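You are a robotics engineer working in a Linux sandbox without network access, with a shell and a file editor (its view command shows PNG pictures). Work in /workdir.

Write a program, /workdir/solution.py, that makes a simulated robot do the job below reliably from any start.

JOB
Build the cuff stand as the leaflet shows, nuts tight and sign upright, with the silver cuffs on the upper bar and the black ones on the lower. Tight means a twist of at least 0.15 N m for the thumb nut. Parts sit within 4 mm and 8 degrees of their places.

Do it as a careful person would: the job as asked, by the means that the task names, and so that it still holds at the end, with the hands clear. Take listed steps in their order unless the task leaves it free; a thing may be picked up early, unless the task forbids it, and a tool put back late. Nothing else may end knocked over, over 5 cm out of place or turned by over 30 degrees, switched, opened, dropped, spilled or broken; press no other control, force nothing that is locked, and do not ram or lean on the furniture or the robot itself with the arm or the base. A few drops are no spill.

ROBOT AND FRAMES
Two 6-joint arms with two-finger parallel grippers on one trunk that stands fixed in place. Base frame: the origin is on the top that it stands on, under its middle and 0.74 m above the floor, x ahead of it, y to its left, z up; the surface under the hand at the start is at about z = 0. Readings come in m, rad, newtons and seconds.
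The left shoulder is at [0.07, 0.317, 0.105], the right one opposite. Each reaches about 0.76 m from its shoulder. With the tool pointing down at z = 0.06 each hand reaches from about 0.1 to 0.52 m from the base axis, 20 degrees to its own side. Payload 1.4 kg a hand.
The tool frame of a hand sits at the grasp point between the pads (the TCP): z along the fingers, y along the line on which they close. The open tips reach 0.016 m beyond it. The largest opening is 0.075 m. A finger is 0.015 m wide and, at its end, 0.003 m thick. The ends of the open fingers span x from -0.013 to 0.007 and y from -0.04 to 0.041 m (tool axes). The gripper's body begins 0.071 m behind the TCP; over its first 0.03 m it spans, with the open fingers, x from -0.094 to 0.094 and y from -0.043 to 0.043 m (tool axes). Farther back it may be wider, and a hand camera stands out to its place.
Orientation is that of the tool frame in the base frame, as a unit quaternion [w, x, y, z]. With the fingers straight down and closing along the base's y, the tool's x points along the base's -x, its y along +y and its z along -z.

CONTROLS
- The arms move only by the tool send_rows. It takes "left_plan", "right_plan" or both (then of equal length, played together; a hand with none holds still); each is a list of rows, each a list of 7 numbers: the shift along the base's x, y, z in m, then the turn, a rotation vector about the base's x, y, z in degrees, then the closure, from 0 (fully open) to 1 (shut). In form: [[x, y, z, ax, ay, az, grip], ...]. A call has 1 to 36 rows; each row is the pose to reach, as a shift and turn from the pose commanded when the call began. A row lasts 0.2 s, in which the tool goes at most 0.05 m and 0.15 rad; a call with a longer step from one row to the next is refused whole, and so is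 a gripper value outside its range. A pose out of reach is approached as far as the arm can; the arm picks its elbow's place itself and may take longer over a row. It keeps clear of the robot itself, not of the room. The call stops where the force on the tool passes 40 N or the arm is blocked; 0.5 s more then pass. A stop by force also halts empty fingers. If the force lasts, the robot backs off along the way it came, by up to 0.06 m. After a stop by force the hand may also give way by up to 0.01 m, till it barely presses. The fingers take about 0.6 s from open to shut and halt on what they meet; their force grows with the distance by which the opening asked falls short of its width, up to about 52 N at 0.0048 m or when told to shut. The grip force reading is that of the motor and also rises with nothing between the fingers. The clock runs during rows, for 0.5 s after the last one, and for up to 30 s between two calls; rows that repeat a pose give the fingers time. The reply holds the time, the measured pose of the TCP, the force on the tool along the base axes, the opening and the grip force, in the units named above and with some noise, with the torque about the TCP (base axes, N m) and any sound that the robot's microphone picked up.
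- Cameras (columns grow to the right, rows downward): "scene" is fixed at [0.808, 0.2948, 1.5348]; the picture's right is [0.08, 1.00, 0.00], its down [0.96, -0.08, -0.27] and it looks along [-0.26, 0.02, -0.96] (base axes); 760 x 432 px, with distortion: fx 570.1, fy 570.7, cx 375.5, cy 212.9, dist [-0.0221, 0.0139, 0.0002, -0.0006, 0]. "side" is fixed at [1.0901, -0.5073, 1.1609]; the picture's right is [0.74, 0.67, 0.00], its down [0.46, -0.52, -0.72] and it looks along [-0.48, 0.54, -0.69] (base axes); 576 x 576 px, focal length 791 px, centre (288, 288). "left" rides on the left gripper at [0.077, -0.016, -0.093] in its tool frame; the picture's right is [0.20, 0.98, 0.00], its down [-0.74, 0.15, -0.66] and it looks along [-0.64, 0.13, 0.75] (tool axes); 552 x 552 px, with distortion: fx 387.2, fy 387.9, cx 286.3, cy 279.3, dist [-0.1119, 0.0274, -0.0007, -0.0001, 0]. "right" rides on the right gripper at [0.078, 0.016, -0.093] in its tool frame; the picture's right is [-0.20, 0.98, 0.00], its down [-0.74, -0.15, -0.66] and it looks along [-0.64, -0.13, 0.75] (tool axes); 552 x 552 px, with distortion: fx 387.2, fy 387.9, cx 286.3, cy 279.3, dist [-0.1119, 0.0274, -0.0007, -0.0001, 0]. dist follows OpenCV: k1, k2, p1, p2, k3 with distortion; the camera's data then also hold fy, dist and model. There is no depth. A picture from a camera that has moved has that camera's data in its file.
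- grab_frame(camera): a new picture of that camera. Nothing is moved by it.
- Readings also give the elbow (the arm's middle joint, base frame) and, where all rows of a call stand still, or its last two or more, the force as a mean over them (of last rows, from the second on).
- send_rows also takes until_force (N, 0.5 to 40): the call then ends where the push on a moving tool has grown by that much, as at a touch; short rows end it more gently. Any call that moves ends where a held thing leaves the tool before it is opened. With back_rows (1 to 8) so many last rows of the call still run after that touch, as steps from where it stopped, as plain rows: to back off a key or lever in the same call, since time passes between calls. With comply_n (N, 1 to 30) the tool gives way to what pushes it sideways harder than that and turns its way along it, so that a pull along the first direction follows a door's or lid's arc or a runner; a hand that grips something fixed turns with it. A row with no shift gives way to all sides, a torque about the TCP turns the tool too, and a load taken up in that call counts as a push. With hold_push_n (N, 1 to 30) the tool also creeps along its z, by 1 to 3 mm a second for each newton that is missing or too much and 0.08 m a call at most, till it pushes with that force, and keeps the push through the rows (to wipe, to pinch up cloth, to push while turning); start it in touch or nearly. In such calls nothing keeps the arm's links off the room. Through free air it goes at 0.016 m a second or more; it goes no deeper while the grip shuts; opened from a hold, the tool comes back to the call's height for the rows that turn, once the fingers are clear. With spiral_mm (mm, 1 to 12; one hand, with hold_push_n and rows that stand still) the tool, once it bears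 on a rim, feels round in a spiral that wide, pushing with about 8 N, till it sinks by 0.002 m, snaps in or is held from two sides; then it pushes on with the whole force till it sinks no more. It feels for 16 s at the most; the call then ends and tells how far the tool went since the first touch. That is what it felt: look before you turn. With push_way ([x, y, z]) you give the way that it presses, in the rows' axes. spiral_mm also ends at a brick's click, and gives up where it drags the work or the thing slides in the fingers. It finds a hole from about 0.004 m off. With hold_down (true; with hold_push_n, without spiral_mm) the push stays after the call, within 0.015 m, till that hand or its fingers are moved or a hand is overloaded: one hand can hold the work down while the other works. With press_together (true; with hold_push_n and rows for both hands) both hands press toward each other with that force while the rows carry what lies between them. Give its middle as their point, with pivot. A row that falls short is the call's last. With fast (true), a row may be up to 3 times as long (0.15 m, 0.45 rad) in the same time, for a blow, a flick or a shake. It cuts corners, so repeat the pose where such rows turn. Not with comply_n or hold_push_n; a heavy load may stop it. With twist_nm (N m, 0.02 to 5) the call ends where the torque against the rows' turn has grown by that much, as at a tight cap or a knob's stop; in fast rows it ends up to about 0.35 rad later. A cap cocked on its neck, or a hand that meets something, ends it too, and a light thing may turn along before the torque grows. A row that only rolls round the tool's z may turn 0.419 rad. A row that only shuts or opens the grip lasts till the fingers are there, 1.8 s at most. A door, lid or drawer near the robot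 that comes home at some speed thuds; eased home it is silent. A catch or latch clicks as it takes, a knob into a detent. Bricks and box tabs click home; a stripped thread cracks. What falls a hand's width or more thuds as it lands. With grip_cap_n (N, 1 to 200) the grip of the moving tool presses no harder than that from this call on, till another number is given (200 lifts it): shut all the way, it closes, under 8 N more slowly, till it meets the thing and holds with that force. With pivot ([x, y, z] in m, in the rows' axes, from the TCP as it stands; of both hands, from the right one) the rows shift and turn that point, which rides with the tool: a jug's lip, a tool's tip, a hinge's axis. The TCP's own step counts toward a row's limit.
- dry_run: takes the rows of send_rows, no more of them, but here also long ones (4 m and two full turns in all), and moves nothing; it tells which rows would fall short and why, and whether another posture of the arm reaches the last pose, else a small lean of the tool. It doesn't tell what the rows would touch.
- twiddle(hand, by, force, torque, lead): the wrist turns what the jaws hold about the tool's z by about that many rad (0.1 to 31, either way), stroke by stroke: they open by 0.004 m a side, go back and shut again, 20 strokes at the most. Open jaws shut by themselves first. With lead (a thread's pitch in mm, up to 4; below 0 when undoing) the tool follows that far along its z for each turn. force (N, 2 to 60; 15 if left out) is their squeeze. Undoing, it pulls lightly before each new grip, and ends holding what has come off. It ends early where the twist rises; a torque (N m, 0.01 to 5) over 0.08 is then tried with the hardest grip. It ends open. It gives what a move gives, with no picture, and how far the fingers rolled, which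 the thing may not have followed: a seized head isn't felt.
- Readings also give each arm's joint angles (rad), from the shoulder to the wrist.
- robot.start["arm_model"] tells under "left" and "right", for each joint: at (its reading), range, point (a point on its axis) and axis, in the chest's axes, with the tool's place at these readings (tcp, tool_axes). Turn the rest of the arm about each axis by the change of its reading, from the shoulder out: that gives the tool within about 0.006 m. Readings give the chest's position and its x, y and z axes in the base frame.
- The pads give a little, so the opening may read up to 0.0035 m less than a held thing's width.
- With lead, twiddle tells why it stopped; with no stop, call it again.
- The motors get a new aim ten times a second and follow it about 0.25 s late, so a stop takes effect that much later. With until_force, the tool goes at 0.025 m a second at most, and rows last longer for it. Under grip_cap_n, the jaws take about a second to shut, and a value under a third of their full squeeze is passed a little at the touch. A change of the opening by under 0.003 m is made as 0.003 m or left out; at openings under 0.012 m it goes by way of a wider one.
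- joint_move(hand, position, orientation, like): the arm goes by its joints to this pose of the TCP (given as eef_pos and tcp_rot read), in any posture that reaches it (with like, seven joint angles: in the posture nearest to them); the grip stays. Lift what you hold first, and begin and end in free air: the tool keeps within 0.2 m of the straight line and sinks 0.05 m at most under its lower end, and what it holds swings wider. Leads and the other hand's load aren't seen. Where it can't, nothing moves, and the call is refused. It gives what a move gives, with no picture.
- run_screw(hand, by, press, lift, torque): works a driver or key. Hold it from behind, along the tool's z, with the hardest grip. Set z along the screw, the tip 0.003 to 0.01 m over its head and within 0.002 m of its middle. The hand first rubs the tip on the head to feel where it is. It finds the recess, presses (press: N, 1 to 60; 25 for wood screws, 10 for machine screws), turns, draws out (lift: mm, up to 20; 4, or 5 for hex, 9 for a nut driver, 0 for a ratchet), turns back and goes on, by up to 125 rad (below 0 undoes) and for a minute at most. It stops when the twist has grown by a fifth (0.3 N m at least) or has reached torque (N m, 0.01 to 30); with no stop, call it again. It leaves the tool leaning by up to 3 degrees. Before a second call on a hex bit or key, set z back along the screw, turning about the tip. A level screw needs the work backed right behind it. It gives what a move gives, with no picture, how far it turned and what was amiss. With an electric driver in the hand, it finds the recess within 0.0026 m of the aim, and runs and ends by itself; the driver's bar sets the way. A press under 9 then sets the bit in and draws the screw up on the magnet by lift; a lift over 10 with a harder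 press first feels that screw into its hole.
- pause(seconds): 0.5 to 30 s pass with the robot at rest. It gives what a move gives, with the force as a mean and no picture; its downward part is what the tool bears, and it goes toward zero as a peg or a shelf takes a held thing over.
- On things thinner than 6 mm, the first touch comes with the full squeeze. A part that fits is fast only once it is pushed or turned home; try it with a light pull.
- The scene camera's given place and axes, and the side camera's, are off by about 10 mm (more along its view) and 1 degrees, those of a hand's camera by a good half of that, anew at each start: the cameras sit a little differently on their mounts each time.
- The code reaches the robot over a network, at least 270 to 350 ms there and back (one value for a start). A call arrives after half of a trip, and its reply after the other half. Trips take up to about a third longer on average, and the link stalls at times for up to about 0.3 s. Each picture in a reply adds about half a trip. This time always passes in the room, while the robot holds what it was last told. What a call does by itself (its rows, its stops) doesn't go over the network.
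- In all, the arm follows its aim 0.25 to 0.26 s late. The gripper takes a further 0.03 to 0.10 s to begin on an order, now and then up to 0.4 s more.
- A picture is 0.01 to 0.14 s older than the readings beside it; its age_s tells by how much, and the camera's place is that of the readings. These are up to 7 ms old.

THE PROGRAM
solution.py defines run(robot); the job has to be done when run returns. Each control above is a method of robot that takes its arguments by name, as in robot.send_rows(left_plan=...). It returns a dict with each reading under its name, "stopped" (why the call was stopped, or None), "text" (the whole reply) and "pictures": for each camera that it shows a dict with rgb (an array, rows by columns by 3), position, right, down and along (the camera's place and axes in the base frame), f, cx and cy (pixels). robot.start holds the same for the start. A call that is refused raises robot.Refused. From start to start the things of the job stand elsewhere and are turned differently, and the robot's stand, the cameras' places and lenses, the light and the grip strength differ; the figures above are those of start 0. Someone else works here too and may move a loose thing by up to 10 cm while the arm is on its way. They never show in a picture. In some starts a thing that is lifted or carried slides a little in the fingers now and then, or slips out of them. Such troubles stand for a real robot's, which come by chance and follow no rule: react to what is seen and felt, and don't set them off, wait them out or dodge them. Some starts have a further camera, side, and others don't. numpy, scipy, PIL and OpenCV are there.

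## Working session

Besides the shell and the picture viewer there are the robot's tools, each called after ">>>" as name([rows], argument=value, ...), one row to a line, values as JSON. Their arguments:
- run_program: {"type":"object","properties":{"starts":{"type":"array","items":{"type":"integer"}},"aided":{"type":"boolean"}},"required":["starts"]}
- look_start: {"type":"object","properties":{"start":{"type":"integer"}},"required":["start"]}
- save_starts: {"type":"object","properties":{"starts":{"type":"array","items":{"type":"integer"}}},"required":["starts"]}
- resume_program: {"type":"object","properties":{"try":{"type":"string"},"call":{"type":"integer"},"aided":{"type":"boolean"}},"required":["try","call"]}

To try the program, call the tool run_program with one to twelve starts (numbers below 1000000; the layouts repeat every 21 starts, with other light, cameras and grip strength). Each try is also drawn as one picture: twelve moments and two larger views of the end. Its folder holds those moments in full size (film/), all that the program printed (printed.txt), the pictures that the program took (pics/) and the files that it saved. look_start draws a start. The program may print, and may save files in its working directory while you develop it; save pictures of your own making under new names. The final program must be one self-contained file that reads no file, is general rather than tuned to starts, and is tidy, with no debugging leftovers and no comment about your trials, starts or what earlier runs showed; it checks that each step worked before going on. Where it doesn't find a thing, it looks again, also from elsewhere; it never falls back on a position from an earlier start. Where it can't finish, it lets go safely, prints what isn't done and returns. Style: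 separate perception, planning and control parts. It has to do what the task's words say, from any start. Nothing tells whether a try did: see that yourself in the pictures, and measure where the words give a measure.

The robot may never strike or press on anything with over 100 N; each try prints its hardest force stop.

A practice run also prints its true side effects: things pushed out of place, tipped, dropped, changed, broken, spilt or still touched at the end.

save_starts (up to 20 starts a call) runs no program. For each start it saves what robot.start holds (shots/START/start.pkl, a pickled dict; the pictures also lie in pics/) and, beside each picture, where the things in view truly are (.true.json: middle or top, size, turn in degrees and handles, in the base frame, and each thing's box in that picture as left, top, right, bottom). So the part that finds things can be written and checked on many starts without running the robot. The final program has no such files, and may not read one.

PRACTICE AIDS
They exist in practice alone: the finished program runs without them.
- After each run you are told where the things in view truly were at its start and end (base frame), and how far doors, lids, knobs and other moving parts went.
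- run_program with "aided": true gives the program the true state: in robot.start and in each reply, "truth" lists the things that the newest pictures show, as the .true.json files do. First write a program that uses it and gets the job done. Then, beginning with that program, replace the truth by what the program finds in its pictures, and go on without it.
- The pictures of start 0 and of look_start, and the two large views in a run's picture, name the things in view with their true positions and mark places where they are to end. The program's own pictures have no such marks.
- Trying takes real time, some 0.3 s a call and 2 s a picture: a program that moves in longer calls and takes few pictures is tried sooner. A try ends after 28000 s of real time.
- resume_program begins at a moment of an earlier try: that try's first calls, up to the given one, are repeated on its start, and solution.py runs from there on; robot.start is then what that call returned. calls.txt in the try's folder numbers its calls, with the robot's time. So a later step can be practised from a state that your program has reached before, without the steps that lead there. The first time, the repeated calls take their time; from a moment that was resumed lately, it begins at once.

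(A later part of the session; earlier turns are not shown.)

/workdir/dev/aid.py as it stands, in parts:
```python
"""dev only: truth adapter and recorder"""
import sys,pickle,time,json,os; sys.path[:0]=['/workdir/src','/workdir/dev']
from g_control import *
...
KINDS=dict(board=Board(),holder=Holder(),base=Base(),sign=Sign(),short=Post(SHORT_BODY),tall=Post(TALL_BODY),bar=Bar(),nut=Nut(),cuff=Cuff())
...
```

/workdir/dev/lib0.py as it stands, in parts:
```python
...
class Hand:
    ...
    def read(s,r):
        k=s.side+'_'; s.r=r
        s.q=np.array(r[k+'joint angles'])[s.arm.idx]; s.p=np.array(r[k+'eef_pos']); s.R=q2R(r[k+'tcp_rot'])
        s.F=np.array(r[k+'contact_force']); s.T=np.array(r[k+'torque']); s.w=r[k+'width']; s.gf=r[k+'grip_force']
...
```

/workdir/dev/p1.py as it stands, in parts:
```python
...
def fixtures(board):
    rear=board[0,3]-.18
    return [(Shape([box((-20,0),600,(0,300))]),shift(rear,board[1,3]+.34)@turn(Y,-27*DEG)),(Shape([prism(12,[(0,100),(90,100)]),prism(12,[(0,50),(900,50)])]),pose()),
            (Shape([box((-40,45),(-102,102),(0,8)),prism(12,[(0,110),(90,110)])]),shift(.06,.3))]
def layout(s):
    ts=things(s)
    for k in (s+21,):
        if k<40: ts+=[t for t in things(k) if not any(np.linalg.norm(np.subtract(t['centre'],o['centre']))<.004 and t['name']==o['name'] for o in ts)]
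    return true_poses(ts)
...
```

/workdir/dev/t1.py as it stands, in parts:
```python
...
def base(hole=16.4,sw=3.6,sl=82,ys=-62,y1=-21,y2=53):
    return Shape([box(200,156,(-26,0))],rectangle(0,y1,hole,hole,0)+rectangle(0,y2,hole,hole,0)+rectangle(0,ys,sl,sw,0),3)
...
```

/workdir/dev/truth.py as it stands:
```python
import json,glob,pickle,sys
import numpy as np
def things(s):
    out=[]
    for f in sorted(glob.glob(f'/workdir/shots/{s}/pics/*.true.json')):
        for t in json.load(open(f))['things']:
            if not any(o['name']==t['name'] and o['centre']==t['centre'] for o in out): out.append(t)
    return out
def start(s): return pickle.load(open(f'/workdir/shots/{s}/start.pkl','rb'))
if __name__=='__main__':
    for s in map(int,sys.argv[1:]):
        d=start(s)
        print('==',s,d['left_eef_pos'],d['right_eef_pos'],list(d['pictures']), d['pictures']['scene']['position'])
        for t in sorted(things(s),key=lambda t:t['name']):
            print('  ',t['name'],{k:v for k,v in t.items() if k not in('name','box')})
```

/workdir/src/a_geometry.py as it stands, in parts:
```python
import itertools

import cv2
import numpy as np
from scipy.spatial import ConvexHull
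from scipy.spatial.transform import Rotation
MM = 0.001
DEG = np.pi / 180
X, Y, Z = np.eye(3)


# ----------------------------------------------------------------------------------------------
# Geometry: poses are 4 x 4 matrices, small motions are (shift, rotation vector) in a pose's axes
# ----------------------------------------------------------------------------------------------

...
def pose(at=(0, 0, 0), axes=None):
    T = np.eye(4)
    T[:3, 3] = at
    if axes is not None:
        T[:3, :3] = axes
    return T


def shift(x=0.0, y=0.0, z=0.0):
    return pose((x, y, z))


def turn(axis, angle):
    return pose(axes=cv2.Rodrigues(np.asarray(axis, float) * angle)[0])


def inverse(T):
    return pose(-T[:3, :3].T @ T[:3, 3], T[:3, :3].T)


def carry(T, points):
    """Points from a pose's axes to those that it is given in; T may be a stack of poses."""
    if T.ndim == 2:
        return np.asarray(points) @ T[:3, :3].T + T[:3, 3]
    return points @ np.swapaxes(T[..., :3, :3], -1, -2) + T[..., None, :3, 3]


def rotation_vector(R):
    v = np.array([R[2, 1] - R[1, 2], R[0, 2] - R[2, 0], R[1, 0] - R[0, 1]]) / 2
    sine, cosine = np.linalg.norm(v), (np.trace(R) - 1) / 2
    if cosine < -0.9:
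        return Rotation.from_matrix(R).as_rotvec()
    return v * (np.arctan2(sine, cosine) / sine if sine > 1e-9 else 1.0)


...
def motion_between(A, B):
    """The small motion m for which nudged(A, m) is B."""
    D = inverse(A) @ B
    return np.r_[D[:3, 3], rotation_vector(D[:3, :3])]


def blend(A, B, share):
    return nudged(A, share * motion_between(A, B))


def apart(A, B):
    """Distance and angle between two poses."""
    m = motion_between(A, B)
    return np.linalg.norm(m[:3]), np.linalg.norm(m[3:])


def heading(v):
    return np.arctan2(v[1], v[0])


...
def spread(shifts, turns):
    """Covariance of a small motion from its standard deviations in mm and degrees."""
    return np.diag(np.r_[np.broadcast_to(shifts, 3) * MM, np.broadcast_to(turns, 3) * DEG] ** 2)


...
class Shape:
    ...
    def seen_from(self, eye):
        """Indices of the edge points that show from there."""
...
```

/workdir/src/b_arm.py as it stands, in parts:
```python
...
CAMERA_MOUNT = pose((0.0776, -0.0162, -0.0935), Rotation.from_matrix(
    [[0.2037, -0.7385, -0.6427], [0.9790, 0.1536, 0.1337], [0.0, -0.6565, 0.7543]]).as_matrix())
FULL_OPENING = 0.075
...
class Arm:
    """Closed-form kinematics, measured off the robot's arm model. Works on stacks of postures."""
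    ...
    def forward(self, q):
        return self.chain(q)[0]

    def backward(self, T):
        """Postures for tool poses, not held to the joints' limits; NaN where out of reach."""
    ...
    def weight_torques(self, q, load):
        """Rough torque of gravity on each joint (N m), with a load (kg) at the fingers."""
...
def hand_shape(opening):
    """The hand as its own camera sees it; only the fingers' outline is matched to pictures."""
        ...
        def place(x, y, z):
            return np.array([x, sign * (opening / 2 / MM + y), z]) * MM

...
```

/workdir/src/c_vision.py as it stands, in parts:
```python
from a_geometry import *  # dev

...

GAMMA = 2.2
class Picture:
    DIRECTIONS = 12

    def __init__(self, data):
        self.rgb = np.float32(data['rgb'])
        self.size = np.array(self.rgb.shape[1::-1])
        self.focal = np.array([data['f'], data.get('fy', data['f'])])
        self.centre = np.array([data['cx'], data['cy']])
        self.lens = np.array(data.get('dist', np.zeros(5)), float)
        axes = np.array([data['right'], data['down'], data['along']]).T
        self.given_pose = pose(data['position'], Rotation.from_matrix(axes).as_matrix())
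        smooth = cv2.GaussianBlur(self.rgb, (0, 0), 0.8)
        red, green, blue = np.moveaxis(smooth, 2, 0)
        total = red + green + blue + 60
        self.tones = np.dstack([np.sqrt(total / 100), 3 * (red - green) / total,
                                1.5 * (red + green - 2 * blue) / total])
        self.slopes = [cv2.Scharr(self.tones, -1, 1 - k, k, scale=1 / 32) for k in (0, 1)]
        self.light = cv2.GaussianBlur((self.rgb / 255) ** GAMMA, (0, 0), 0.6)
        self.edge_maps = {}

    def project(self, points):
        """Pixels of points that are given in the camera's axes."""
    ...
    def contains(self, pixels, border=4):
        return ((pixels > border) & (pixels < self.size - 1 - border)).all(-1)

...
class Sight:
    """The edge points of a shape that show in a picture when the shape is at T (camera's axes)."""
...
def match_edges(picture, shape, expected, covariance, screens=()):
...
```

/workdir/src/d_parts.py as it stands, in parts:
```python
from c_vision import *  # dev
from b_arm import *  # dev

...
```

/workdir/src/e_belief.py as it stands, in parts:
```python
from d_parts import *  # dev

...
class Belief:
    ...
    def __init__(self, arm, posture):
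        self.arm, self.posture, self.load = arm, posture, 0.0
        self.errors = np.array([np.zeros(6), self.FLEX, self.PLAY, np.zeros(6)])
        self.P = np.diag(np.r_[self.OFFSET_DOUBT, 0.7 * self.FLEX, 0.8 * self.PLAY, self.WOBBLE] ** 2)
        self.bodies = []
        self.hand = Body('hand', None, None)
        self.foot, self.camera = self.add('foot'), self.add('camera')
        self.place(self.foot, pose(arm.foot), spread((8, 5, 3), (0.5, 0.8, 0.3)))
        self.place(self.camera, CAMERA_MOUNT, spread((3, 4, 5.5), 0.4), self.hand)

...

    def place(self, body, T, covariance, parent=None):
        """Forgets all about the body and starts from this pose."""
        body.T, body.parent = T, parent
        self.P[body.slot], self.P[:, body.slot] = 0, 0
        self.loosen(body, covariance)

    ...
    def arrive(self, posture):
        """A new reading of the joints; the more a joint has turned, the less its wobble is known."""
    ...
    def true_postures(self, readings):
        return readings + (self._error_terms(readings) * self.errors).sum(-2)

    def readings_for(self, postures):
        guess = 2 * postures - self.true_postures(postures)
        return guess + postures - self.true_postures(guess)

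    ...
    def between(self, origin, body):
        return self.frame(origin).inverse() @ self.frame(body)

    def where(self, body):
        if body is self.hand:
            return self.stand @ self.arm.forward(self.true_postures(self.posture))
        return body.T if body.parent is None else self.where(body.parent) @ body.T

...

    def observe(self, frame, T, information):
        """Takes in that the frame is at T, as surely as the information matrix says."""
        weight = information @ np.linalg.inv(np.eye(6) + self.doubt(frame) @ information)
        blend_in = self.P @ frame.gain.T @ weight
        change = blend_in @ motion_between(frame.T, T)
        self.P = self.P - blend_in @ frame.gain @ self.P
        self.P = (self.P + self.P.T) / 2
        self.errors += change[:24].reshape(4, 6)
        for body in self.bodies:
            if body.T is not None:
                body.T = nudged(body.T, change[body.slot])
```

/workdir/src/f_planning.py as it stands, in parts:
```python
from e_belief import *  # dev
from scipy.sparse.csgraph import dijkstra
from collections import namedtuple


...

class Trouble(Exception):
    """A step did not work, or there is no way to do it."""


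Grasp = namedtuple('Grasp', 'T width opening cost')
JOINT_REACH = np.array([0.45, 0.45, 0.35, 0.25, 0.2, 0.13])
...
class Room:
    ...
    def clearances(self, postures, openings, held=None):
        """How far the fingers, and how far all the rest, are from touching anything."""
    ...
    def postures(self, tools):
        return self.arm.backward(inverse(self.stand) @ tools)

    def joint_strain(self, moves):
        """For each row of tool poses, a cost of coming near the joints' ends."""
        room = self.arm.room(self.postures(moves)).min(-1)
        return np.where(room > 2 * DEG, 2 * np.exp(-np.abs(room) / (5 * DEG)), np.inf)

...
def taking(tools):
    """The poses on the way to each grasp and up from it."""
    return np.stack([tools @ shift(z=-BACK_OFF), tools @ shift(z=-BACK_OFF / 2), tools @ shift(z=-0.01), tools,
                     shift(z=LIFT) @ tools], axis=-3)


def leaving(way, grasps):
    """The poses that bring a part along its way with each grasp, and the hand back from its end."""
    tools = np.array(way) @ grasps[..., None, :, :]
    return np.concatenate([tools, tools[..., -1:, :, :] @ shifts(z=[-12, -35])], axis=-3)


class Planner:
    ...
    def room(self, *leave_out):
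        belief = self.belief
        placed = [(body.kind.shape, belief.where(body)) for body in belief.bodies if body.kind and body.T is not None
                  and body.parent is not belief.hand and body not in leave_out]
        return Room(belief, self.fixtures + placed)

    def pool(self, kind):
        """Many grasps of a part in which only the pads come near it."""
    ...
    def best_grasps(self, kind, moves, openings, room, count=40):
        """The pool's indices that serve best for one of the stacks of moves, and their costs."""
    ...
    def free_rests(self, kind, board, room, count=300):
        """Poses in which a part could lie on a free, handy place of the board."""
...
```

```bash
cd /workdir; cat > dev/p2.py <<'E'
from p1 import *
# cost of each fitting step (no pick) as a function of base radius and relative yaw, on an empty board
d=start(1); arm=Arm(d['arm_model']['left'],np.array(d['chest position']))
b=Belief(arm,np.zeros(6)); b.errors*=0; pl=Planner(b)
board=b.add('board',KINDS['board']); b.place(board,shift(.35,.35,.009)@turn(Z,np.pi/2),spread(1,1)); pl.fixtures=fixtures(board.T)[1:]
B={k:b.add(k,KINDS[k.rstrip('01')]) for k in 'base sign short tall bar0 bar1 nut0 nut1 cuff0 cuff1 cuff00 cuff01'.split()}
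for r in map(float,sys.argv[1].split(',')):
  for rel in map(float,sys.argv[2].split(',')):
    for x in B.values(): x.T=None
    W=shift(.06+r,.3,.035)@turn(Z,(-90+rel)*DEG); B['base'].T=W
    SP=W@shift(y=SHORT_Y*MM); TP=W@shift(y=TALL_Y*MM); LB=SP@shift(z=.083); UB=TP@shift(z=.168)
    up=lambda T,h:[shift(z=h)@T,shift(z=h/2)@T,T]
    steps=[('sign',up(W@shift(y=SLOT_Y*MM,z=.012),.025)),('short',up(SP,.03)),('tall',up(TP,.03)),('bar0',up(LB,.065)),('bar1',up(UB,.065))]
    steps+=[('nut%d'%k,[shift(z=.02)@N,N@turn(Z,.7),N,N@turn(Z,-.7)]) for k,N in enumerate((LB@shift(z=.034),UB@shift(z=.034)))]
    steps+=[('cuff'+c+str(k),[T@shift(x=sg*x) for x in (.15,.12,.09,.056)]) for c,T in(('',UB),('0',LB)) for k,sg in enumerate((1,-1))]
    o=''
    for key,way in steps:
        body=B[key]; kind=body.kind; room=pl.room(); pool=pl.pool(kind); ways=[np.array(way)@t for t in kind.twins[::max(1,len(kind.twins)//4)]]
        i,c=pl.best_grasps(kind,np.array([leaving(w,pool.T) for w in ways]),pool.width+LET_GO,room,40)
        o+=' %s %s'%(key,'%.1f'%np.median(c) if len(c)>20 else 'n=%d'%len(c)); body.T=way[-1]
    print('r',r,'rel',rel,o,flush=True)
E
python3 dev/p2.py .19,.22,.25,.28,.31,.34 0,20,40,60,90,-40
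```

```text
r 0.19 rel 0.0  sign 0.5 short n=16 tall n=1 bar0 2.7 bar1 n=7 nut0 n=18 nut1 n=1 cuff0 1.4 cuff1 1.2 cuff00 1.2 cuff01 1.3
r 0.19 rel 20.0  sign 0.4 short 1.3 tall n=20 bar0 2.5 bar1 n=9 nut0 1.9 nut1 n=0 cuff0 1.4 cuff1 1.3 cuff00 1.1 cuff01 2.0
r 0.19 rel 40.0  sign 0.4 short 1.1 tall 1.0 bar0 1.2 bar1 n=10 nut0 n=18 nut1 n=0 cuff0 1.6 cuff1 1.6 cuff00 1.1 cuff01 n=1
r 0.19 rel 60.0  sign 0.5 short n=12 tall 0.8 bar0 0.8 bar1 3.0 nut0 2.4 nut1 n=0 cuff0 1.7 cuff1 n=3 cuff00 1.3 cuff01 n=0
r 0.19 rel 90.0  sign 0.3 short 1.8 tall n=0 bar0 0.7 bar1 1.5 nut0 n=4 nut1 n=0 cuff0 2.2 cuff1 n=0 cuff00 2.1 cuff01 n=0
r 0.19 rel -40.0  sign 0.4 short 1.1 tall 1.0 bar0 1.2 bar1 n=20 nut0 n=12 nut1 n=0 cuff0 1.7 cuff1 1.3 cuff00 n=0 cuff01 1.0
r 0.22 rel 0.0  sign 0.4 short 1.6 tall n=10 bar0 2.2 bar1 n=15 nut0 1.7 nut1 n=2 cuff0 1.2 cuff1 1.0 cuff00 1.1 cuff01 1.0
r 0.22 rel 20.0  sign 0.3 short 1.2 tall 1.6 bar0 2.2 bar1 n=18 nut0 1.4 nut1 n=4 cuff0 1.4 cuff1 1.0 cuff00 1.1 cuff01 1.2
r 0.22 rel 40.0  sign 0.3 short 0.5 tall 0.7 bar0 0.8 bar1 3.0 nut0 1.8 nut1 n=1 cuff0 1.4 cuff1 1.3 cuff00 1.1 cuff01 2.0
r 0.22 rel 60.0  sign 0.3 short 1.5 tall 0.6 bar0 0.6 bar1 2.3 nut0 2.0 nut1 n=4 cuff0 1.7 cuff1 2.0 cuff00 1.3 cuff01 n=18
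r 0.22 rel 90.0  sign 0.3 short 1.7 tall n=0 bar0 0.6 bar1 1.0 nut0 n=12 nut1 n=0 cuff0 2.1 cuff1 n=0 cuff00 1.7 cuff01 n=0
r 0.22 rel -40.0  sign 0.3 short 0.5 tall 0.7 bar0 0.8 bar1 2.8 nut0 1.9 nut1 n=4 cuff0 1.1 cuff1 1.3 cuff00 2.6 cuff01 1.0
r 0.25 rel 0.0  sign 0.3 short 1.5 tall 1.4 bar0 2.0 bar1 n=20 nut0 1.4 nut1 n=3 cuff0 1.0 cuff1 1.1 cuff00 0.9 cuff01 0.8
r 0.25 rel 20.0  sign 0.3 short 0.9 tall 1.2 bar0 1.9 bar1 3.0 nut0 1.2 nut1 n=4 cuff0 1.2 cuff1 1.1 cuff00 1.0 cuff01 0.9
r 0.25 rel 40.0  sign 0.3 short 0.4 tall 0.5 bar0 0.7 bar1 3.0 nut0 1.5 nut1 n=3 cuff0 1.3 cuff1 1.0 cuff00 1.0 cuff01 1.3
r 0.25 rel 60.0  sign 0.3 short 0.8 tall 0.5 bar0 0.5 bar1 1.7 nut0 1.8 nut1 n=5 cuff0 1.6 cuff1 1.3 cuff00 1.2 cuff01 2.0
r 0.25 rel 90.0  sign 0.3 short 1.6 tall n=5 bar0 0.5 bar1 0.9 nut0 n=15 nut1 n=2 cuff0 1.9 cuff1 n=7 cuff00 1.8 cuff01 2.6
r 0.25 rel -40.0  sign 0.3 short 0.5 tall 0.5 bar0 0.7 bar1 2.6 nut0 1.7 nut1 n=5 cuff0 1.0 cuff1 1.2 cuff00 1.6 cuff01 0.9
r 0.28 rel 0.0  sign 0.3 short 1.7 tall 1.0 bar0 1.9 bar1 3.0 nut0 1.1 nut1 n=3 cuff0 1.1 cuff1 0.9 cuff00 0.9 cuff01 0.9
r 0.28 rel 20.0  sign 0.3 short 0.7 tall 0.9 bar0 1.5 bar1 2.9 nut0 1.1 nut1 n=4 cuff0 1.3 cuff1 0.8 cuff00 1.0 cuff01 0.8
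r 0.28 rel 40.0  sign 0.3 short 0.4 tall 0.5 bar0 0.6 bar1 2.7 nut0 1.3 nut1 n=4 cuff0 1.3 cuff1 0.9 cuff00 1.0 cuff01 1.0
r 0.28 rel 60.0  sign 0.3 short 0.6 tall 0.5 bar0 0.5 bar1 1.6 nut0 1.7 nut1 n=5 cuff0 1.8 cuff1 1.1 cuff00 1.2 cuff01 1.4
r 0.28 rel 90.0  sign 0.3 short 1.5 tall 1.7 bar0 0.5 bar1 0.8 nut0 n=16 nut1 n=4 cuff0 2.2 cuff1 1.5 cuff00 1.9 cuff01 1.6
r 0.28 rel -40.0  sign 0.3 short 0.4 tall 0.5 bar0 0.6 bar1 2.5 nut0 1.5 nut1 n=5 cuff0 0.8 cuff1 1.3 cuff00 1.2 cuff01 0.9
r 0.31 rel 0.0  sign 0.3 short 1.5 tall 0.8 bar0 1.9 bar1 n=20 nut0 1.0 nut1 n=2 cuff0 1.0 cuff1 0.9 cuff00 0.9 cuff01 0.8
r 0.31 rel 20.0  sign 0.3 short 0.6 tall 0.7 bar0 1.4 bar1 2.8 nut0 0.9 nut1 n=4 cuff0 1.2 cuff1 0.8 cuff00 0.9 cuff01 0.8
r 0.31 rel 40.0  sign 0.3 short 0.4 tall 0.5 bar0 0.6 bar1 2.5 nut0 1.2 nut1 n=4 cuff0 1.6 cuff1 0.8 cuff00 1.0 cuff01 0.9
r 0.31 rel 60.0  sign 0.3 short 0.4 tall 0.5 bar0 0.5 bar1 1.4 nut0 1.8 nut1 n=6 cuff0 2.0 cuff1 0.8 cuff00 1.3 cuff01 1.2
r 0.31 rel 90.0  sign 0.3 short 1.0 tall 1.1 bar0 0.5 bar1 0.8 nut0 n=16 nut1 n=4 cuff0 2.4 cuff1 1.0 cuff00 1.8 cuff01 1.3
r 0.31 rel -40.0  sign 0.3 short 0.4 tall 0.5 bar0 0.7 bar1 2.2 nut0 1.6 nut1 n=5 cuff0 0.8 cuff1 1.4 cuff00 0.9 cuff01 1.0
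r 0.34 rel 0.0  sign 0.3 short 1.0 tall 0.7 bar0 1.9 bar1 n=13 nut0 1.0 nut1 n=1 cuff0 0.9 cuff1 0.9 cuff00 0.8 cuff01 0.9
r 0.34 rel 20.0  sign 0.3 short 0.4 tall 0.7 bar0 1.4 bar1 2.7 nut0 1.1 nut1 n=4 cuff0 1.4 cuff1 0.8 cuff00 0.9 cuff01 0.7
r 0.34 rel 40.0  sign 0.3 short 0.3 tall 0.5 bar0 0.6 bar1 2.5 nut0 1.1 nut1 n=3 cuff0 2.0 cuff1 0.8 cuff00 1.1 cuff01 0.8
r 0.34 rel 60.0  sign 0.3 short 0.4 tall 0.4 bar0 0.6 bar1 1.5 nut0 1.7 nut1 n=5 cuff0 3.1 cuff1 0.8 cuff00 1.5 cuff01 1.1
r 0.34 rel 90.0  sign 0.3 short 0.7 tall 0.7 bar0 0.5 bar1 0.7 nut0 n=16 nut1 n=4 cuff0 n=6 cuff1 0.8 cuff00 1.7 cuff01 1.2
r 0.34 rel -40.0  sign 0.3 short 0.4 tall 0.5 bar0 0.7 bar1 2.3 nut0 1.5 nut1 n=5 cuff0 0.8 cuff1 1.9 cuff00 0.8 cuff01 1.1
```

```bash
cd /workdir; cat > /tmp/d.py <<'E'
import sys; sys.path[:0]=['/workdir/dev']
from p1 import *
d=start(1); arm=Arm(d['arm_model']['left'],np.array(d['chest position']))
L=layout(1); b=Belief(arm,np.zeros(6)); b.errors*=0; pl=Planner(b); B={}
for k,T in L:
    body=b.add(k,KINDS['cuff' if k in('silver','black') else k]); b.place(body,T,spread(1,1)); B.setdefault(k,[]).append(body); print(k,T[:3,3])
board=B['board'][0].T; pl.fixtures=fixtures(board); base=B['base'][0]
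p=base.T[:3,3]; hd=heading(p-arm.foot); base.T=pose(p)@turn(Z,hd+(-90+40)*DEG); W=base.T
SP=W@shift(y=SHORT_Y*MM); body=B['short'][0]; kind=body.kind; room=pl.room(body); pool=pl.pool(kind); print(len(pool.T))
ways=[np.array([shift(z=.03)@SP,SP])@t for t in kind.twins]
lasts,lc=pl.best_grasps(kind,np.array([leaving(w,pool.T) for w in ways]),pool.width+LET_GO,room,80)
print(np.sort(np.round(np.degrees(np.arcsin(pool.T[lasts,2,2])))),lc)
rests=pl.free_rests(kind,board,room); print(len(rests), rests[:,:2,3].min(0), rests[:,:2,3].max(0))
moves=taking(rests[:,None]@pool.T[lasts]); js=room.joint_strain(moves); print(np.sort(js.min(1))[:60])
for k in np.argsort(js.min(1))[:10]:
    i=np.flatnonzero(np.isfinite(js[k])); 
    f,r=room.clearances(room.postures(moves[k,i]).reshape(-1,6),np.repeat(pool.opening[lasts[i]],5))
    print(rests[k][:3,3],len(i),np.round(f.reshape(-1,5).min(1)*1000,1)[:8],np.round(r.reshape(-1,5).min(1)*1000,1)[:8])
E
python3 /tmp/d.py
```

```text
base [0.34 0.4  0.03]
short [0.36 0.58 0.02]
bar [0.21 0.3  0.03]
black [0.53 0.23 0.04]
black [0.28 0.04 0.04]
tall [0.29 0.58 0.02]
bar [0.39 0.13 0.03]
silver [0.43 0.78 0.04]
silver [0.53 0.77 0.04]
sign [0.5  0.47 0.04]
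nut [0.46 0.31 0.01]
nut [0.56 0.14 0.01]
board [0.41 0.4  0.01]
holder [0.5  0.47 0.01]
2049
[-47. -47. -46. -46. -46. -43. -43. -40. -39. -39. -39. -39. -39. -38. -38. -38. -38. -38. -38. -38. -38. -37. -37. -37. -37. -37. -37. -36. -36. -36. -36. -36. -36. -36. -35. -35. -35. -35. -35.
 -35. -35. -35. -34. -34. -34. -34. -33. -33. -32. -32. -32. -32. -31. -30. -30. -30. -30. -29. -29. -29. -29. -28. -28. -28. -28. -28. -27. -27. -27. -26. -25. -25. -25. -24. -24. -24. -24. -23.
 -22. -21.] [0.26 0.3  0.3  0.3  0.31 0.31 0.33 0.34 0.42 0.43 0.46 0.48 0.52 0.53 0.53 0.55 0.56 0.57 0.58 0.59 0.6  0.61 0.62 0.65 0.65 0.66 0.66 0.66 0.67 0.68 0.72 0.72 0.72 0.73 0.73 0.73 0.76 0.76 0.77
 0.78 0.79 0.79 0.79 0.79 0.8  0.81 0.82 0.83 0.83 0.83 0.86 0.86 0.86 0.86 0.87 0.88 0.88 0.88 0.89 0.91 0.91 0.92 0.93 0.94 0.94 0.94 0.95 0.95 0.96 0.96 0.97 0.98 0.99 0.99 0.99 0.99 0.99 1.01
 1.01 1.01]
72 [0.27 0.07] [0.51 0.66]
[0.   0.   0.01 0.01 0.02 0.02 0.02 0.02 0.02 0.02 0.02 0.03 0.04 0.04 0.05 0.06 0.09 0.13 0.14 0.14 0.15 0.16 0.2  0.21 0.26 0.29 0.38 0.38 0.47 0.58 0.61 1.22  inf  inf  inf  inf  inf  inf  inf
  inf  inf  inf  inf  inf  inf  inf  inf  inf  inf  inf  inf  inf  inf  inf  inf  inf  inf  inf  inf  inf]
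[0.47 0.1  0.02] 16 [-4.4 -7.6 -4.  -4.2 -5.6 -3.1 -6.5 -0.6] [-12.7 -12.4  -4.5  -4.8 -11.3 -11.7 -10.4 -11.6]
[0.31 0.12 0.02] 12 [ 0.9 -0.  -1.1 -1.4 -1.4 -3.   1.   2.6] [13.8 12.6  3.6  7.3 -4.4  8.2 19.9 18.2]
[0.42 0.57 0.02] 22 [-12.  -12.6  -9.3  -9.8 -16.6   1.6   2.4 -15.8] [-15.7 -12.5 -14.9 -15.7 -12.4  -6.1  -3.8 -20. ]
[0.27 0.14 0.02] 12 [1.9 2.9 1.6 2.7 1.5 2.6 2.3 2.7] [17.  24.2  9.3 14.6  0.9 20.5 25.6 29.9]
[0.32 0.23 0.02] 30 [1.8 2.1 1.6 2.8 2.  1.2 2.5 2.5] [-4.8 -0.4 -4.2  9.3  0.4 -5.9  2.9  1.7]
[0.42 0.5  0.02] 12 [  1.2   2.9 -11.3  -7.8 -17.1   2.6   2.3   2.7] [10.2 13.9  3.   6.1 -4.  15.4 15.5 20. ]
[0.3  0.16 0.02] 16 [-0.7  0.9 -4.7 -7.8  2.3  2.7  2.5  2.7] [-4.7 -1.6 10.3  6.9  6.1  2.6 10.8  4. ]
[0.33 0.2  0.02] 22 [-19.1 -18.6 -15.9 -16.6 -22.6  -4.4  -0.3 -23.8] [-4.  -3.4 -0.4 -1.2 -8.  14.3 19.7 -9.3]
[0.31 0.17 0.02] 13 [-15.4 -14.2  -7.3  -9.7  -7.2  -8.6  -6.5  -7.9] [-5.5 -3.1 10.3  6.9 -3.5 -7.2  9.9 -4.2]
[0.27 0.21 0.02] 12 [ -6.3  -4.3 -17.3 -13.9 -24.5  -6.    0.7   2.7] [ 6.5  8.  -3.2 -1.  -9.9  4.9 13.9 16. ]
```

```bash
cd /workdir; grep -h "rows; t" runs/016*/printed.txt | cut -c1-260 | tail -32; cat runs/016*/calls.txt | head -8; grep -rh -o "stopped[^|]*" runs/*/printed.txt | sort | uniq -c | sort -rn | head
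```

```text
     > 5 rows; t 3.5 trail [-1.8 -1.   0.2 -0.1  0.3  0.2] F [6.3 1.1 2.9] T [0.04, -0.01, 0.04] w 0.075 0.0
     > 11 rows; t 7.6 trail [-0.1 -0.2  0.   0.  -0.3 -0.6] F [-1.4 -0.9  0. ] T [0.01, 0.0, -0.08] w 0.075 0.0
     > 19 rows; t 13.3 trail [ 1.   1.1 -0.3 -0.2  0.1  0.2] F [-4.2 -0.5 -2.3] T [0.03, -0.05, 0.01] w 0.075 0.1
     > 11 rows; t 17.6 trail [-1.4 -0.1 -0.1  0.1 -0.4 -0.4] F [3.6 1.2 3.4] T [0.03, 0.03, -0.01] w 0.075 0.1
     > 9 rows; t 21.3 trail [ 0.4 -1.5  0.6 -0.3  0.3 -0.4] F [-6.5 -1.2 -3. ] T [0.01, -0.05, -0.05] w 0.075 0.0
     > 11 rows; t 25.7 trail [ 0.4 -1.   0.3  0.1 -0.2 -0.1] F [-4.3 -0.4 -2.1] T [0.01, -0.01, -0.03] w 0.069 0.1
     > 5 rows; t 28.7 trail [ 0.  -0.2  0.9  0.  -0.3 -0.1] F [0.  0.1 2. ] T [-0.01, 0.0, 0.05] w 0.069 0.0
     > 2 rows; t 29.9 trail [-0.3  0.3  1.   0.  -0.4 -0.2] F [-0.3  0.5  1. ] T [-0.1, 0.04, -0.04] w 0.069 0.0
     > 2 rows; t 31.2 trail [-1.4 -0.8 -0.1  0.2 -0.5 -0.4] F [1.4 0.4 1.6] T [-0.04, -0.01, -0.02] w 0.069 0.1
     > 2 rows; t 32.4 trail [-1.8 -0.9 -0.7  0.1 -0.5 -0.5] F [-1.1  0.3 -1.5] T [-0.05, -0.01, -0.02] w 0.069 0.0
     > 2 rows; t 33.6 trail [-1.6  0.2 -0.7 -0.  -0.2 -0.1] F [-2.2  0.  -0.5] T [-0.02, -0.03, -0.02] w 0.069 0.0
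     > 2 rows; t 34.9 trail [-0.4  0.8 -1.4 -0.   0.1  0.3] F [ 0.6 -0.2 -1.5] T [0.01, -0.01, 0.04] w 0.069 0.1
     > 3 rows; t 37.3 trail [ 0.6  0.9  0.5 -0.2 -0.   0.3] F [0.8 0.2 1.9] T [0.0, 0.06, 0.03] w 0.069 0.1
     > 3 rows; t 38.8 trail [ 0.6  0.1  1.9 -0.2  0.   0.1] F [ 3.2 -0.1  4.6] T [-0.05, 0.16, 0.04] w 0.069 0.1
     > 2 rows; t 41.2 trail [ 0.8 -0.7  1.7  0.1 -0.   0. ] F [-5.6 -0.2  1.9] T [-0.04, -0.81, -0.36] w 0.059 54.5
     > 3 rows; t 43.6 trail [-1.1 -0.4 -0.6  0.  -0.2  0.2] F [-1.4  0.7 -3. ] T [0.14, -0.34, -0.12] w 0.059 54.2
     > 3 rows; t 45.1 trail [-4.4 -1.3 -1.5  0.4 -1.2 -0.1] F [-2.2  0.  -9.9] T [0.23, 0.0, 0.05] w 0.059 54.4
     > 3 rows; t 46.7 trail [-7.5 -2.9 -1.5  0.9 -2.1 -0.9] F [ -3.8  -0.2 -11.7] T [0.12, 0.07, 0.08] w 0.059 53.7
     > 3 rows; t 48.1 trail [-8.8 -4.1 -2.2  1.1 -2.4 -1.3] F [ -1.5  -0.5 -12.3] T [0.12, 0.1, 0.01] w 0.059 54.1
     > 3 rows; t 49.6 trail [-9.5 -4.2 -2.7  1.1 -2.4 -1.3] F [ -2.3   0.7 -12.4] T [0.1, 0.07, 0.02] w 0.059 53.8
     > 36 rows; t 59.0 trail [-10.8   0.2  -0.5  -0.1  -3.1   0.1] F [ -3.8  -4.6 -11.1] T [0.22, -0.03, 0.01] w 0.059 54.3
     > 4 rows; t 60.6 trail [-10.6  -2.2  -0.7  -0.1  -2.8  -0.4] F [ -5.2  -4.2 -10.2] T [0.19, -0.05, 0.02] w 0.059 54.2
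     > 5 rows; t 64.0 trail [-3.9 -0.9  7.3  0.1 -2.3 -0.5] F [ 2.3 10.6 17.1] T [-0.68, 1.15, -0.82] w 0.059 54.0
     > 2 rows; t 65.4 trail [-3.9 -4.9  7.5  1.2 -2.  -0.8] F [ 0.   9.1 16.9] T [-0.33, 0.51, -0.36] w 0.0686 0.2
     > 7 rows; t 67.7 trail [-2.   0.9 -0.4 -0.2 -0.5  0. ] F [ 0.5  0.2 -2.4] T [0.09, -0.01, -0.02] w 0.069 0.0
1 0.2 s grab_frame
2 3.5 s send_rows
3 3.8 s grab_frame
4 7.6 s send_rows
5 7.9 s grab_frame
6 13.3 s send_rows
7 13.8 s grab_frame
8 17.6 s send_rows
      3 stopped', 'text', 'taken', 'pictures']
      3 stopped ({reply['stopped'] or 'out of reach'})")
      2 stopped (out of reach)
      1 stopped': None, 'text': 'left hand would fall short: row 1 (row 1: joint 4 at its end (1 is at the shoulder); short by 0.499 m and 0.0 rad; no clear posture reaches the last pose from here)', 'left hand would fall short': 'row 1 (row 1: joint 4 at its end (1 is at the shoulder); short by 0.499 m and 0.0 rad; no clear posture reaches the last pose from here)', 'truth': [{'name': 'stand base', 'centre': [0.247, 0.296, 0.022], 'size': [0.2, 0.156, 0.026], 'yaw': 7.0, 'tilt': 0, 'foot_top_z': [0.009, 0.035]}, {'name': 'short post', 'centre': [0.313, 0.571, 0.019], 'size': [0.02, 0.02, 0.135], 'yaw': -63.0, 'tilt': 90, 'foot_top_z': [0.009, 0.029]}, {'name': 'velvet bar', 'centre': [0.166, 0.052, 0.027], 'size': [0.228, 0.046, 0.046], 'yaw': 84.0, 'tilt': 12, 'foot_top_z': [0.0, 0.054]}, {'name': 'black polish cuff', 'centre': [0.45, -0.063, 0.04], 'size': [0.045, 0.065, 0.062], 'yaw': 140.0, 'tilt': 0, 'foot_top_z': [0.009, 0.071]}, {'name': 'black polish cuff', 'centre': [0.453, 0.029, 0.04], 'size': [0.045, 0.065, 0.062], 'yaw': 91.0, 'tilt': 0, 'foot_top_z': [0.009, 0.071]}, {'name': 'tall post', 'centre': [0.242, 0.613, 0.019], 'size': [0.02, 0.02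, 0.22], 'yaw': -7.0, 'tilt': 90, 'foot_top_z': [0.009, 0.029]}, {'name': 'velvet bar', 'centre': [0.394, 0.102, 0.032], 'size': [0.228, 0.046, 0.046], 'yaw': 6.0, 'tilt': 0, 'foot_top_z': [0.009, 0.055]}, {'name': 'silver cuff', 'centre': [0.483, 0.523, 0.04], 'size': [0.045, 0.065, 0.062], 'yaw': 90.0, 'tilt': 0, 'foot_top_z': [0.009, 0.071]}, {'name': 'silver cuff', 'centre': [0.513, 0.716, 0.04], 'size': [0.045, 0.065, 0.062], 'yaw': -57.0, 'tilt': 0, 'foot_top_z': [0.009, 0.071]}, {'name': 'cream sign', 'centre': [0.454, 0.414, 0.037], 'size': [0.08, 0.003, 0.045], 'yaw': 91.0, 'tilt': 0, 'foot_top_z': [0.014, 0.059]}, {'name': 'thumb nut', 'centre': [0.518, 0.427, 0.015], 'size': [0.024, 0.023, 0.012], 'yaw': -145.0, 'tilt': 0, 'foot_top_z': [0.009, 0.021]}, {'name': 'thumb nut', 'centre': [0.428, 0.189, 0.015], 'size': [0.024, 0.023, 0.012], 'yaw': -6.0, 'tilt': 0, 'foot_top_z': [0.009, 0.021]}, {'name': 'cuff stand leaflet', 'centre': [0.072, 0.639, 0.133], 'size': [0.42, 0.193, 0.265], 'yaw': 89.0, 'tilt': 0, 'foot_top_z': [0.0, 0.265]}, {'name': 'boxed cuff', 'centre': [0.235, -0.345, 0.034], 'size': [0.084, 0.058, 0.068], 'yaw': 180.0, 'tilt': 0, 'foot_top_z': [0.0, 0.068]}, {'name': 'boxed cuff', 'centre': [0.235, -0.44, 0.034], 'size': [0.084, 0.058, 0.068], 'yaw': 180.0, 'tilt': 0, 'foot_top_z': [0.0, 0.068]}, {'name': 'green work board', 'centre': [0.36, 0.343, 0.005], 'size': [0.84, 0.34, 0.009], 'yaw': 91.0, 'tilt': 0, 'foot_top_z': [0.0, 0.009]}], 'pictures': {}}
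      1 stopped', 'text', 'time', 'left_eef_pos', 'left_tcp_rot', 'left_contact_force', 'left_torque', 'left_width', 'left_grip_force', 'left_joint angles', 'left_elbow', 'right_eef_pos', 'right_tcp_rot', 'right_contact_force', 'right_torque', 'right_width', 'right_grip_force', 'right_joint angles', 'right_elbow', 'chest position', 'chest axes', 'truth', 'pictures', 'arm_model'])
      1 stopped', 'text', 'time', 'left_eef_pos', 'left_tcp_rot', 'left_contact_force', 'left_torque', 'left_width', 'left_grip_force', 'left_joint angles', 'left_elbow', 'left hand out of reach, approached as far as the arm can', 'right_eef_pos', 'right_tcp_rot', 'right_contact_force', 'right_torque', 'right_width', 'right_grip_force', 'right_joint angles', 'right_elbow', "left joints allow a turn about the tool's z of", 'chest position', 'chest axes', 'truth', 'pictures']) []
      1 stopped in row 3 (left hand): the force on the tool passed its limit at 50 N (the readings are from after the stop); the commanded pose is now the measured one
      1 stopped ({reply['stopped']})")
      1 stopped (stopped in row 3 (left hand): the force on the tool passed its limit at 54 N (the readings are from after the stop); the commanded pose is now the measured one)
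      1 stopped (stopped in row 3 (left hand): the force on the tool passed its limit at 50 N (the readings are from after the stop); the commanded pose is now the measured one)
```

```bash
cd /workdir; python3 - <<'E'
s=open('src/c_vision.py').read()
s=s.replace("from a_geometry import *  # dev","from d_parts import *  # dev").replace("GAMMA = 2.2\nclass Picture:\n    DIRECTIONS = 12","class Picture:\n    DIRECTIONS, GAMMA = 12, 2.2").replace("** GAMMA","** self.GAMMA")
open('src/c_vision.py','w').write(s)
s=open('src/d_parts.py').read()
s=s.replace("from c_vision import *  # dev\n","")
open('src/d_parts.py','w').write(s)
s=open('src/e_belief.py').read()
s=s.replace("from d_parts import *  # dev","from c_vision import *  # dev")
s=s.replace("self.arm, self.posture, self.load = arm, posture, 0.0","self.arm, self.posture, self.opening, self.load = arm, posture, FULL_OPENING, 0.0")
s=s.replace('''    def place(self, body, T''','''    def things(self):
        return [body for body in self.bodies if body.kind and body.T is not None]

    def place(self, body, T''')
s=s.replace('''    def observe(self''','''    def spot_doubt(self, body, origin=None):
        """How far the body's origin may be off, in the world or from another body."""
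        frame = self.frame(body) if origin is None else self.between(origin, body)
        return np.sqrt(np.trace(self.doubt(frame)[:3, :3]))

    def observe(self''')
open('src/e_belief.py','w').write(s)
s=open('src/f_planning.py').read()
s=s.replace("from e_belief import *  # dev\nfrom scipy.sparse.csgraph import dijkstra\nfrom collections import namedtuple\n","from e3_finding import *  # dev\n")
s=s.replace('''class Trouble(Exception):
    """A step did not work, or there is no way to do it."""


''','')
open('src/f_planning.py','w').write(s)
s=open('src/a_geometry.py').read()
s=s.replace("import itertools\n","import itertools\nfrom collections import namedtuple\n").replace("from scipy.spatial import ConvexHull","from scipy.sparse.csgraph import dijkstra\nfrom scipy.spatial import ConvexHull")
s=s.replace("X, Y, Z = np.eye(3)\n",'''X, Y, Z = np.eye(3)


class Trouble(Exception):
    """A step did not work, or there is no way to do it."""
''')
open('src/a_geometry.py','w').write(s)
E
cat > src/e2_eyes.py <<'E'
from e_belief import *  # dev


# ----------------------------------------------------------------------------------------------
# Perception: what the hand camera tells about things whose places are roughly known
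# ----------------------------------------------------------------------------------------------

class Eyes:
    def __init__(self, robot, belief):
        self.robot, self.belief = robot, belief
        self.picture = None

    def snap(self):
        belief = self.belief
        self.picture = Picture(self.robot.grab_frame(camera='left')['pictures']['left'])
        belief.arrive(belief.arm.backward(self.picture.given_pose @ inverse(CAMERA_MOUNT)))
        self.hand, self.fingers = hand_shape(belief.opening)

    def screens(self, body):
        """What may hide the body, in the camera's axes."""
        belief = self.belief
        eye = inverse(belief.where(belief.camera))
        others = [(other.kind.shape, eye @ belief.where(other), 0.7 * MM) for other in belief.things()
                  if other is not body and not isinstance(other.kind, Board)]
        return [(self.hand, inverse(belief.camera.T), 1.5 * MM), *others]

    def share_in_view(self, body):
        """How much of the body's edges should show in the picture."""
        T, shape = self.belief.between(self.belief.camera, body).T, body.kind.shape
        if not self.picture.contains(self.picture.project(carry(T, shape.points))).any():
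            return 0.0
        shown = len(Sight(self.picture, shape, T, self.screens(body)).points)
        return shown / max(len(shape.seen_from(inverse(T)[:3, 3])), 1)

    def see_fingers(self):
        frame = self.belief.between(self.belief.camera, self.belief.hand)
        match = match_edges(self.picture, self.fingers, frame.T, self.belief.doubt(frame) + spread(0.3, 0.1))
        note('fingers', match, frame)  # dev
        if match.share > 0.6:
            self.belief.observe(frame, match.T, floored(match.information, spread(0.1, 0.03)))

    def see(self, body):
        """Whether the body shows about where it is believed to be; if so, the belief is sharpened."""
        belief, kind = self.belief, body.kind
        frame = belief.between(belief.camera, body)
        doubt = 2 * belief.doubt(frame) + spread(0.5, 0.2)
        match = match_edges(self.picture, kind.shape, frame.T, doubt, self.screens(body))
        off = motion_between(frame.T, match.T)
        seen = match.share > 0.6 and match.count > 25 and off @ np.linalg.solve(doubt, off) < 20
        note(body.name, match, frame, seen, belief)  # dev
        if seen:
            belief.observe(frame, match.T, floored(match.information, kind.blur))
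        return seen


def floored(information, covariance):
    """The information that is left when a further error is reckoned with."""
    return information @ np.linalg.inv(np.eye(6) + covariance @ information)


def note(name, match, frame, seen=None, belief=None):  # dev
    K = np.repeat([1000, 57.3], 3)  # dev
    print('      see', name, seen, 'share %.2f n %d' % (match.share, match.count), 'off', np.round(motion_between(frame.T, match.T) * K, 1), '' if belief is None else 'sd %s' % np.round(np.sqrt(np.diag(belief.doubt(frame))) * K, 1))  # dev
E
cat > src/e3_finding.py <<'E'
from e2_eyes import *  # dev
E
cat > src/g_control.py <<'E'
from f_planning import *  # dev
VERBOSE = True  # dev


# ----------------------------------------------------------------------------------------------
# Control: rows for the left hand. Postures and poses are the true ones, as the belief has them
# ----------------------------------------------------------------------------------------------

def read_pose(reply, side='left'):
    return pose(reply[f'{side}_eef_pos'], Rotation.from_quat(np.roll(reply[f'{side}_tcp_rot'], -1)).as_matrix())


class Hand:
    ROW_SHIFT, ROW_TURN, MOST_ROWS = 0.045, 0.14, 36
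    SOFTNESS = 1 / np.array([300, 300, 300, 13, 13, 13])

    def __init__(self, robot, belief):
        self.robot, self.belief, self.arm = robot, belief, belief.arm
        self._read(robot.start)
        self._take_measured_pose()
        self.asked_opening, self.squeeze = belief.opening, 200

    def _read(self, reply):
        self.reply = reply
        self.belief.arrive(self.arm.backward(read_pose(reply)))
        self.belief.opening = reply['left_width']

    def _take_measured_pose(self):
        self.aim, self.target, self.trim = read_pose(self.reply), self.belief.posture, np.zeros(6)

    @property
    def T(self):
        return self.belief.where(self.belief.hand)

    @property
    def wanted(self):
        """The pose that the tool was last sent to."""
        return self.belief.stand @ self.arm.forward(self.belief.true_postures(self.target))

    @property
    def posture(self):
        return self.belief.true_postures(self.belief.posture)

    def posture_for(self, T):
        return self.arm.backward(inverse(self.belief.stand) @ T)

    def play(self, readings, openings=None, **stops):
        """One row for each posture, given as the joints are to read it. Tells whether a stop came."""
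        readings = np.array(readings)
        openings = np.broadcast_to(self.asked_opening if openings is None else openings, len(readings))
        sag = self.SOFTNESS * (self.arm.weight_torques(readings, self.belief.load) - self.arm.weight_torques(readings, 0))
        aims = self.arm.forward(readings + self.trim - sag)
        for first in range(0, len(aims), self.MOST_ROWS):
            part = slice(first, first + self.MOST_ROWS)
            rows = [[*(T[:3, 3] - self.aim[:3, 3]), *rotation_vector(T[:3, :3] @ self.aim[:3, :3].T) / DEG,
                     np.clip(1 - opening / FULL_OPENING, 0, 1)] for T, opening in zip(aims[part], openings[part])]
            reply = self.robot.send_rows(left_plan=np.array(rows).tolist(), grip_cap_n=self.squeeze, **stops)
            self._read(reply)
            if VERBOSE: print('     >', len(rows), 'rows t', reply['time'], 'trail', np.round(motion_between(self.arm.forward(readings[part][-1]), read_pose(reply))[:3] @ read_pose(reply)[:3, :3].T * 1000, 1), np.round((self.belief.posture - readings[part][-1]) / DEG, 1), 'F', reply['left_contact_force'], 'T', reply['left_torque'], 'w', reply['left_width'], reply['left_grip_force'], *[l for l in reply['text'].split('\n') if not l.startswith(('left_', 'right_', 'chest', 'time', 'left joints allow'))])  # dev
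            self.aim, self.target, self.asked_opening = aims[part][-1], readings[part][-1], openings[part][-1]
            if reply['stopped'] or 'as far as the arm can' in reply['text']:
                self._take_measured_pose()
                if stops and reply['stopped']:
                    return True
                raise Trouble(f"the arm was stopped ({reply['stopped'] or 'out of reach'})")
        return False

    def paced(self, corners, pace):
        """Rows that lead through these postures, starting and ending gently."""
        fine = np.vstack([corners[0], *(np.linspace(a, b, int(np.abs(b - a).max() / 0.01) + 2)[1:]
                                        for a, b in zip(corners, corners[1:]))])
        tools = self.arm.forward(fine)
        moved = np.linalg.norm(np.diff(tools[:, :3, 3], axis=0), axis=1)
        turned = np.linalg.norm(np.diff(tools[:, :3, :3], axis=0), axis=(1, 2)) / np.sqrt(2)
        way = np.r_[0, np.cumsum(np.maximum(moved / self.ROW_SHIFT, turned / self.ROW_TURN) / pace + 1e-9)]
        count = int(way[-1] + 2.7)
        speeds = np.minimum(np.minimum(np.arange(count), np.arange(count)[::-1]) * 0.4 + 0.4, 1)
        marks = np.cumsum(speeds) / speeds.sum() * way[-1]
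        return np.stack([np.interp(marks, way, joint) for joint in fine.T], axis=1)

    def follow(self, postures, pace=0.95, opening=None):
        """Moves straight in the joints' space from posture to posture, slowing down at each."""
        corners = [self.target, *self.belief.readings_for(np.array(postures))]
        self.play(np.vstack([self.paced(pair, pace) for pair in zip(corners, corners[1:])]), opening)

    def line(self, *poses, pace=0.3, opening=None, **stops):
        """Moves the tool along straight lines through the poses."""
        steps = [blend(A, B, share) for A, B in zip((self.wanted, *poses), poses) for share in np.linspace(0, 1, 7)[1:]]
        postures = self.posture_for(np.array(steps))
        if np.isnan(postures).any():
            raise Trouble('a pose is out of reach')
        return self.play(self.paced([self.target, *self.belief.readings_for(postures)], pace), opening, **stops)

    def learn_trim(self, share=0.6):
        """In free air: from now on, lead the soft joints by a share of what they trail."""
        self.trim = np.clip(self.trim + share * (self.target - self.belief.posture), -0.05, 0.05)

    def settle(self, T, within=0.9 * MM, tries=3):
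        """Brings the tool to the pose in free air."""
        self.line(T)
        for _ in range(tries):
            distance, angle = apart(self.T, T)
            if distance < within and angle < within / 0.08:
                break
            self.learn_trim(0.7)
            self.line(T)

    def grip(self, opening, squeeze=200):
        self.squeeze = squeeze
        self.play([self.target] * 2, opening)
E
python3 - <<'E'
import sys; sys.path[:0]=['/workdir/dev']
from aid import *
from truth import *
d=start(1); arm=Arm(d['arm_model']['left'],np.array(d['chest position']))
q=arm.backward(read_pose(d)); print(q, arm.weight_torques(q,1)-arm.weight_torques(q,0))
for j in range(6): print(j,(arm.forward(q+np.eye(6)[j]*.01)-arm.forward(q))[2,3])
E
```

```text
[0.   0.44 1.25 1.45 1.57 0.01] [ 0.    3.12  2.03 -0.43  0.01 -0.  ]
0 0.0
1 -0.003183505802693387
2 -0.0020573078206093665
3 0.00044807748189545915
4 -2.225319055387809e-06
5 1.769932465256474e-06
```

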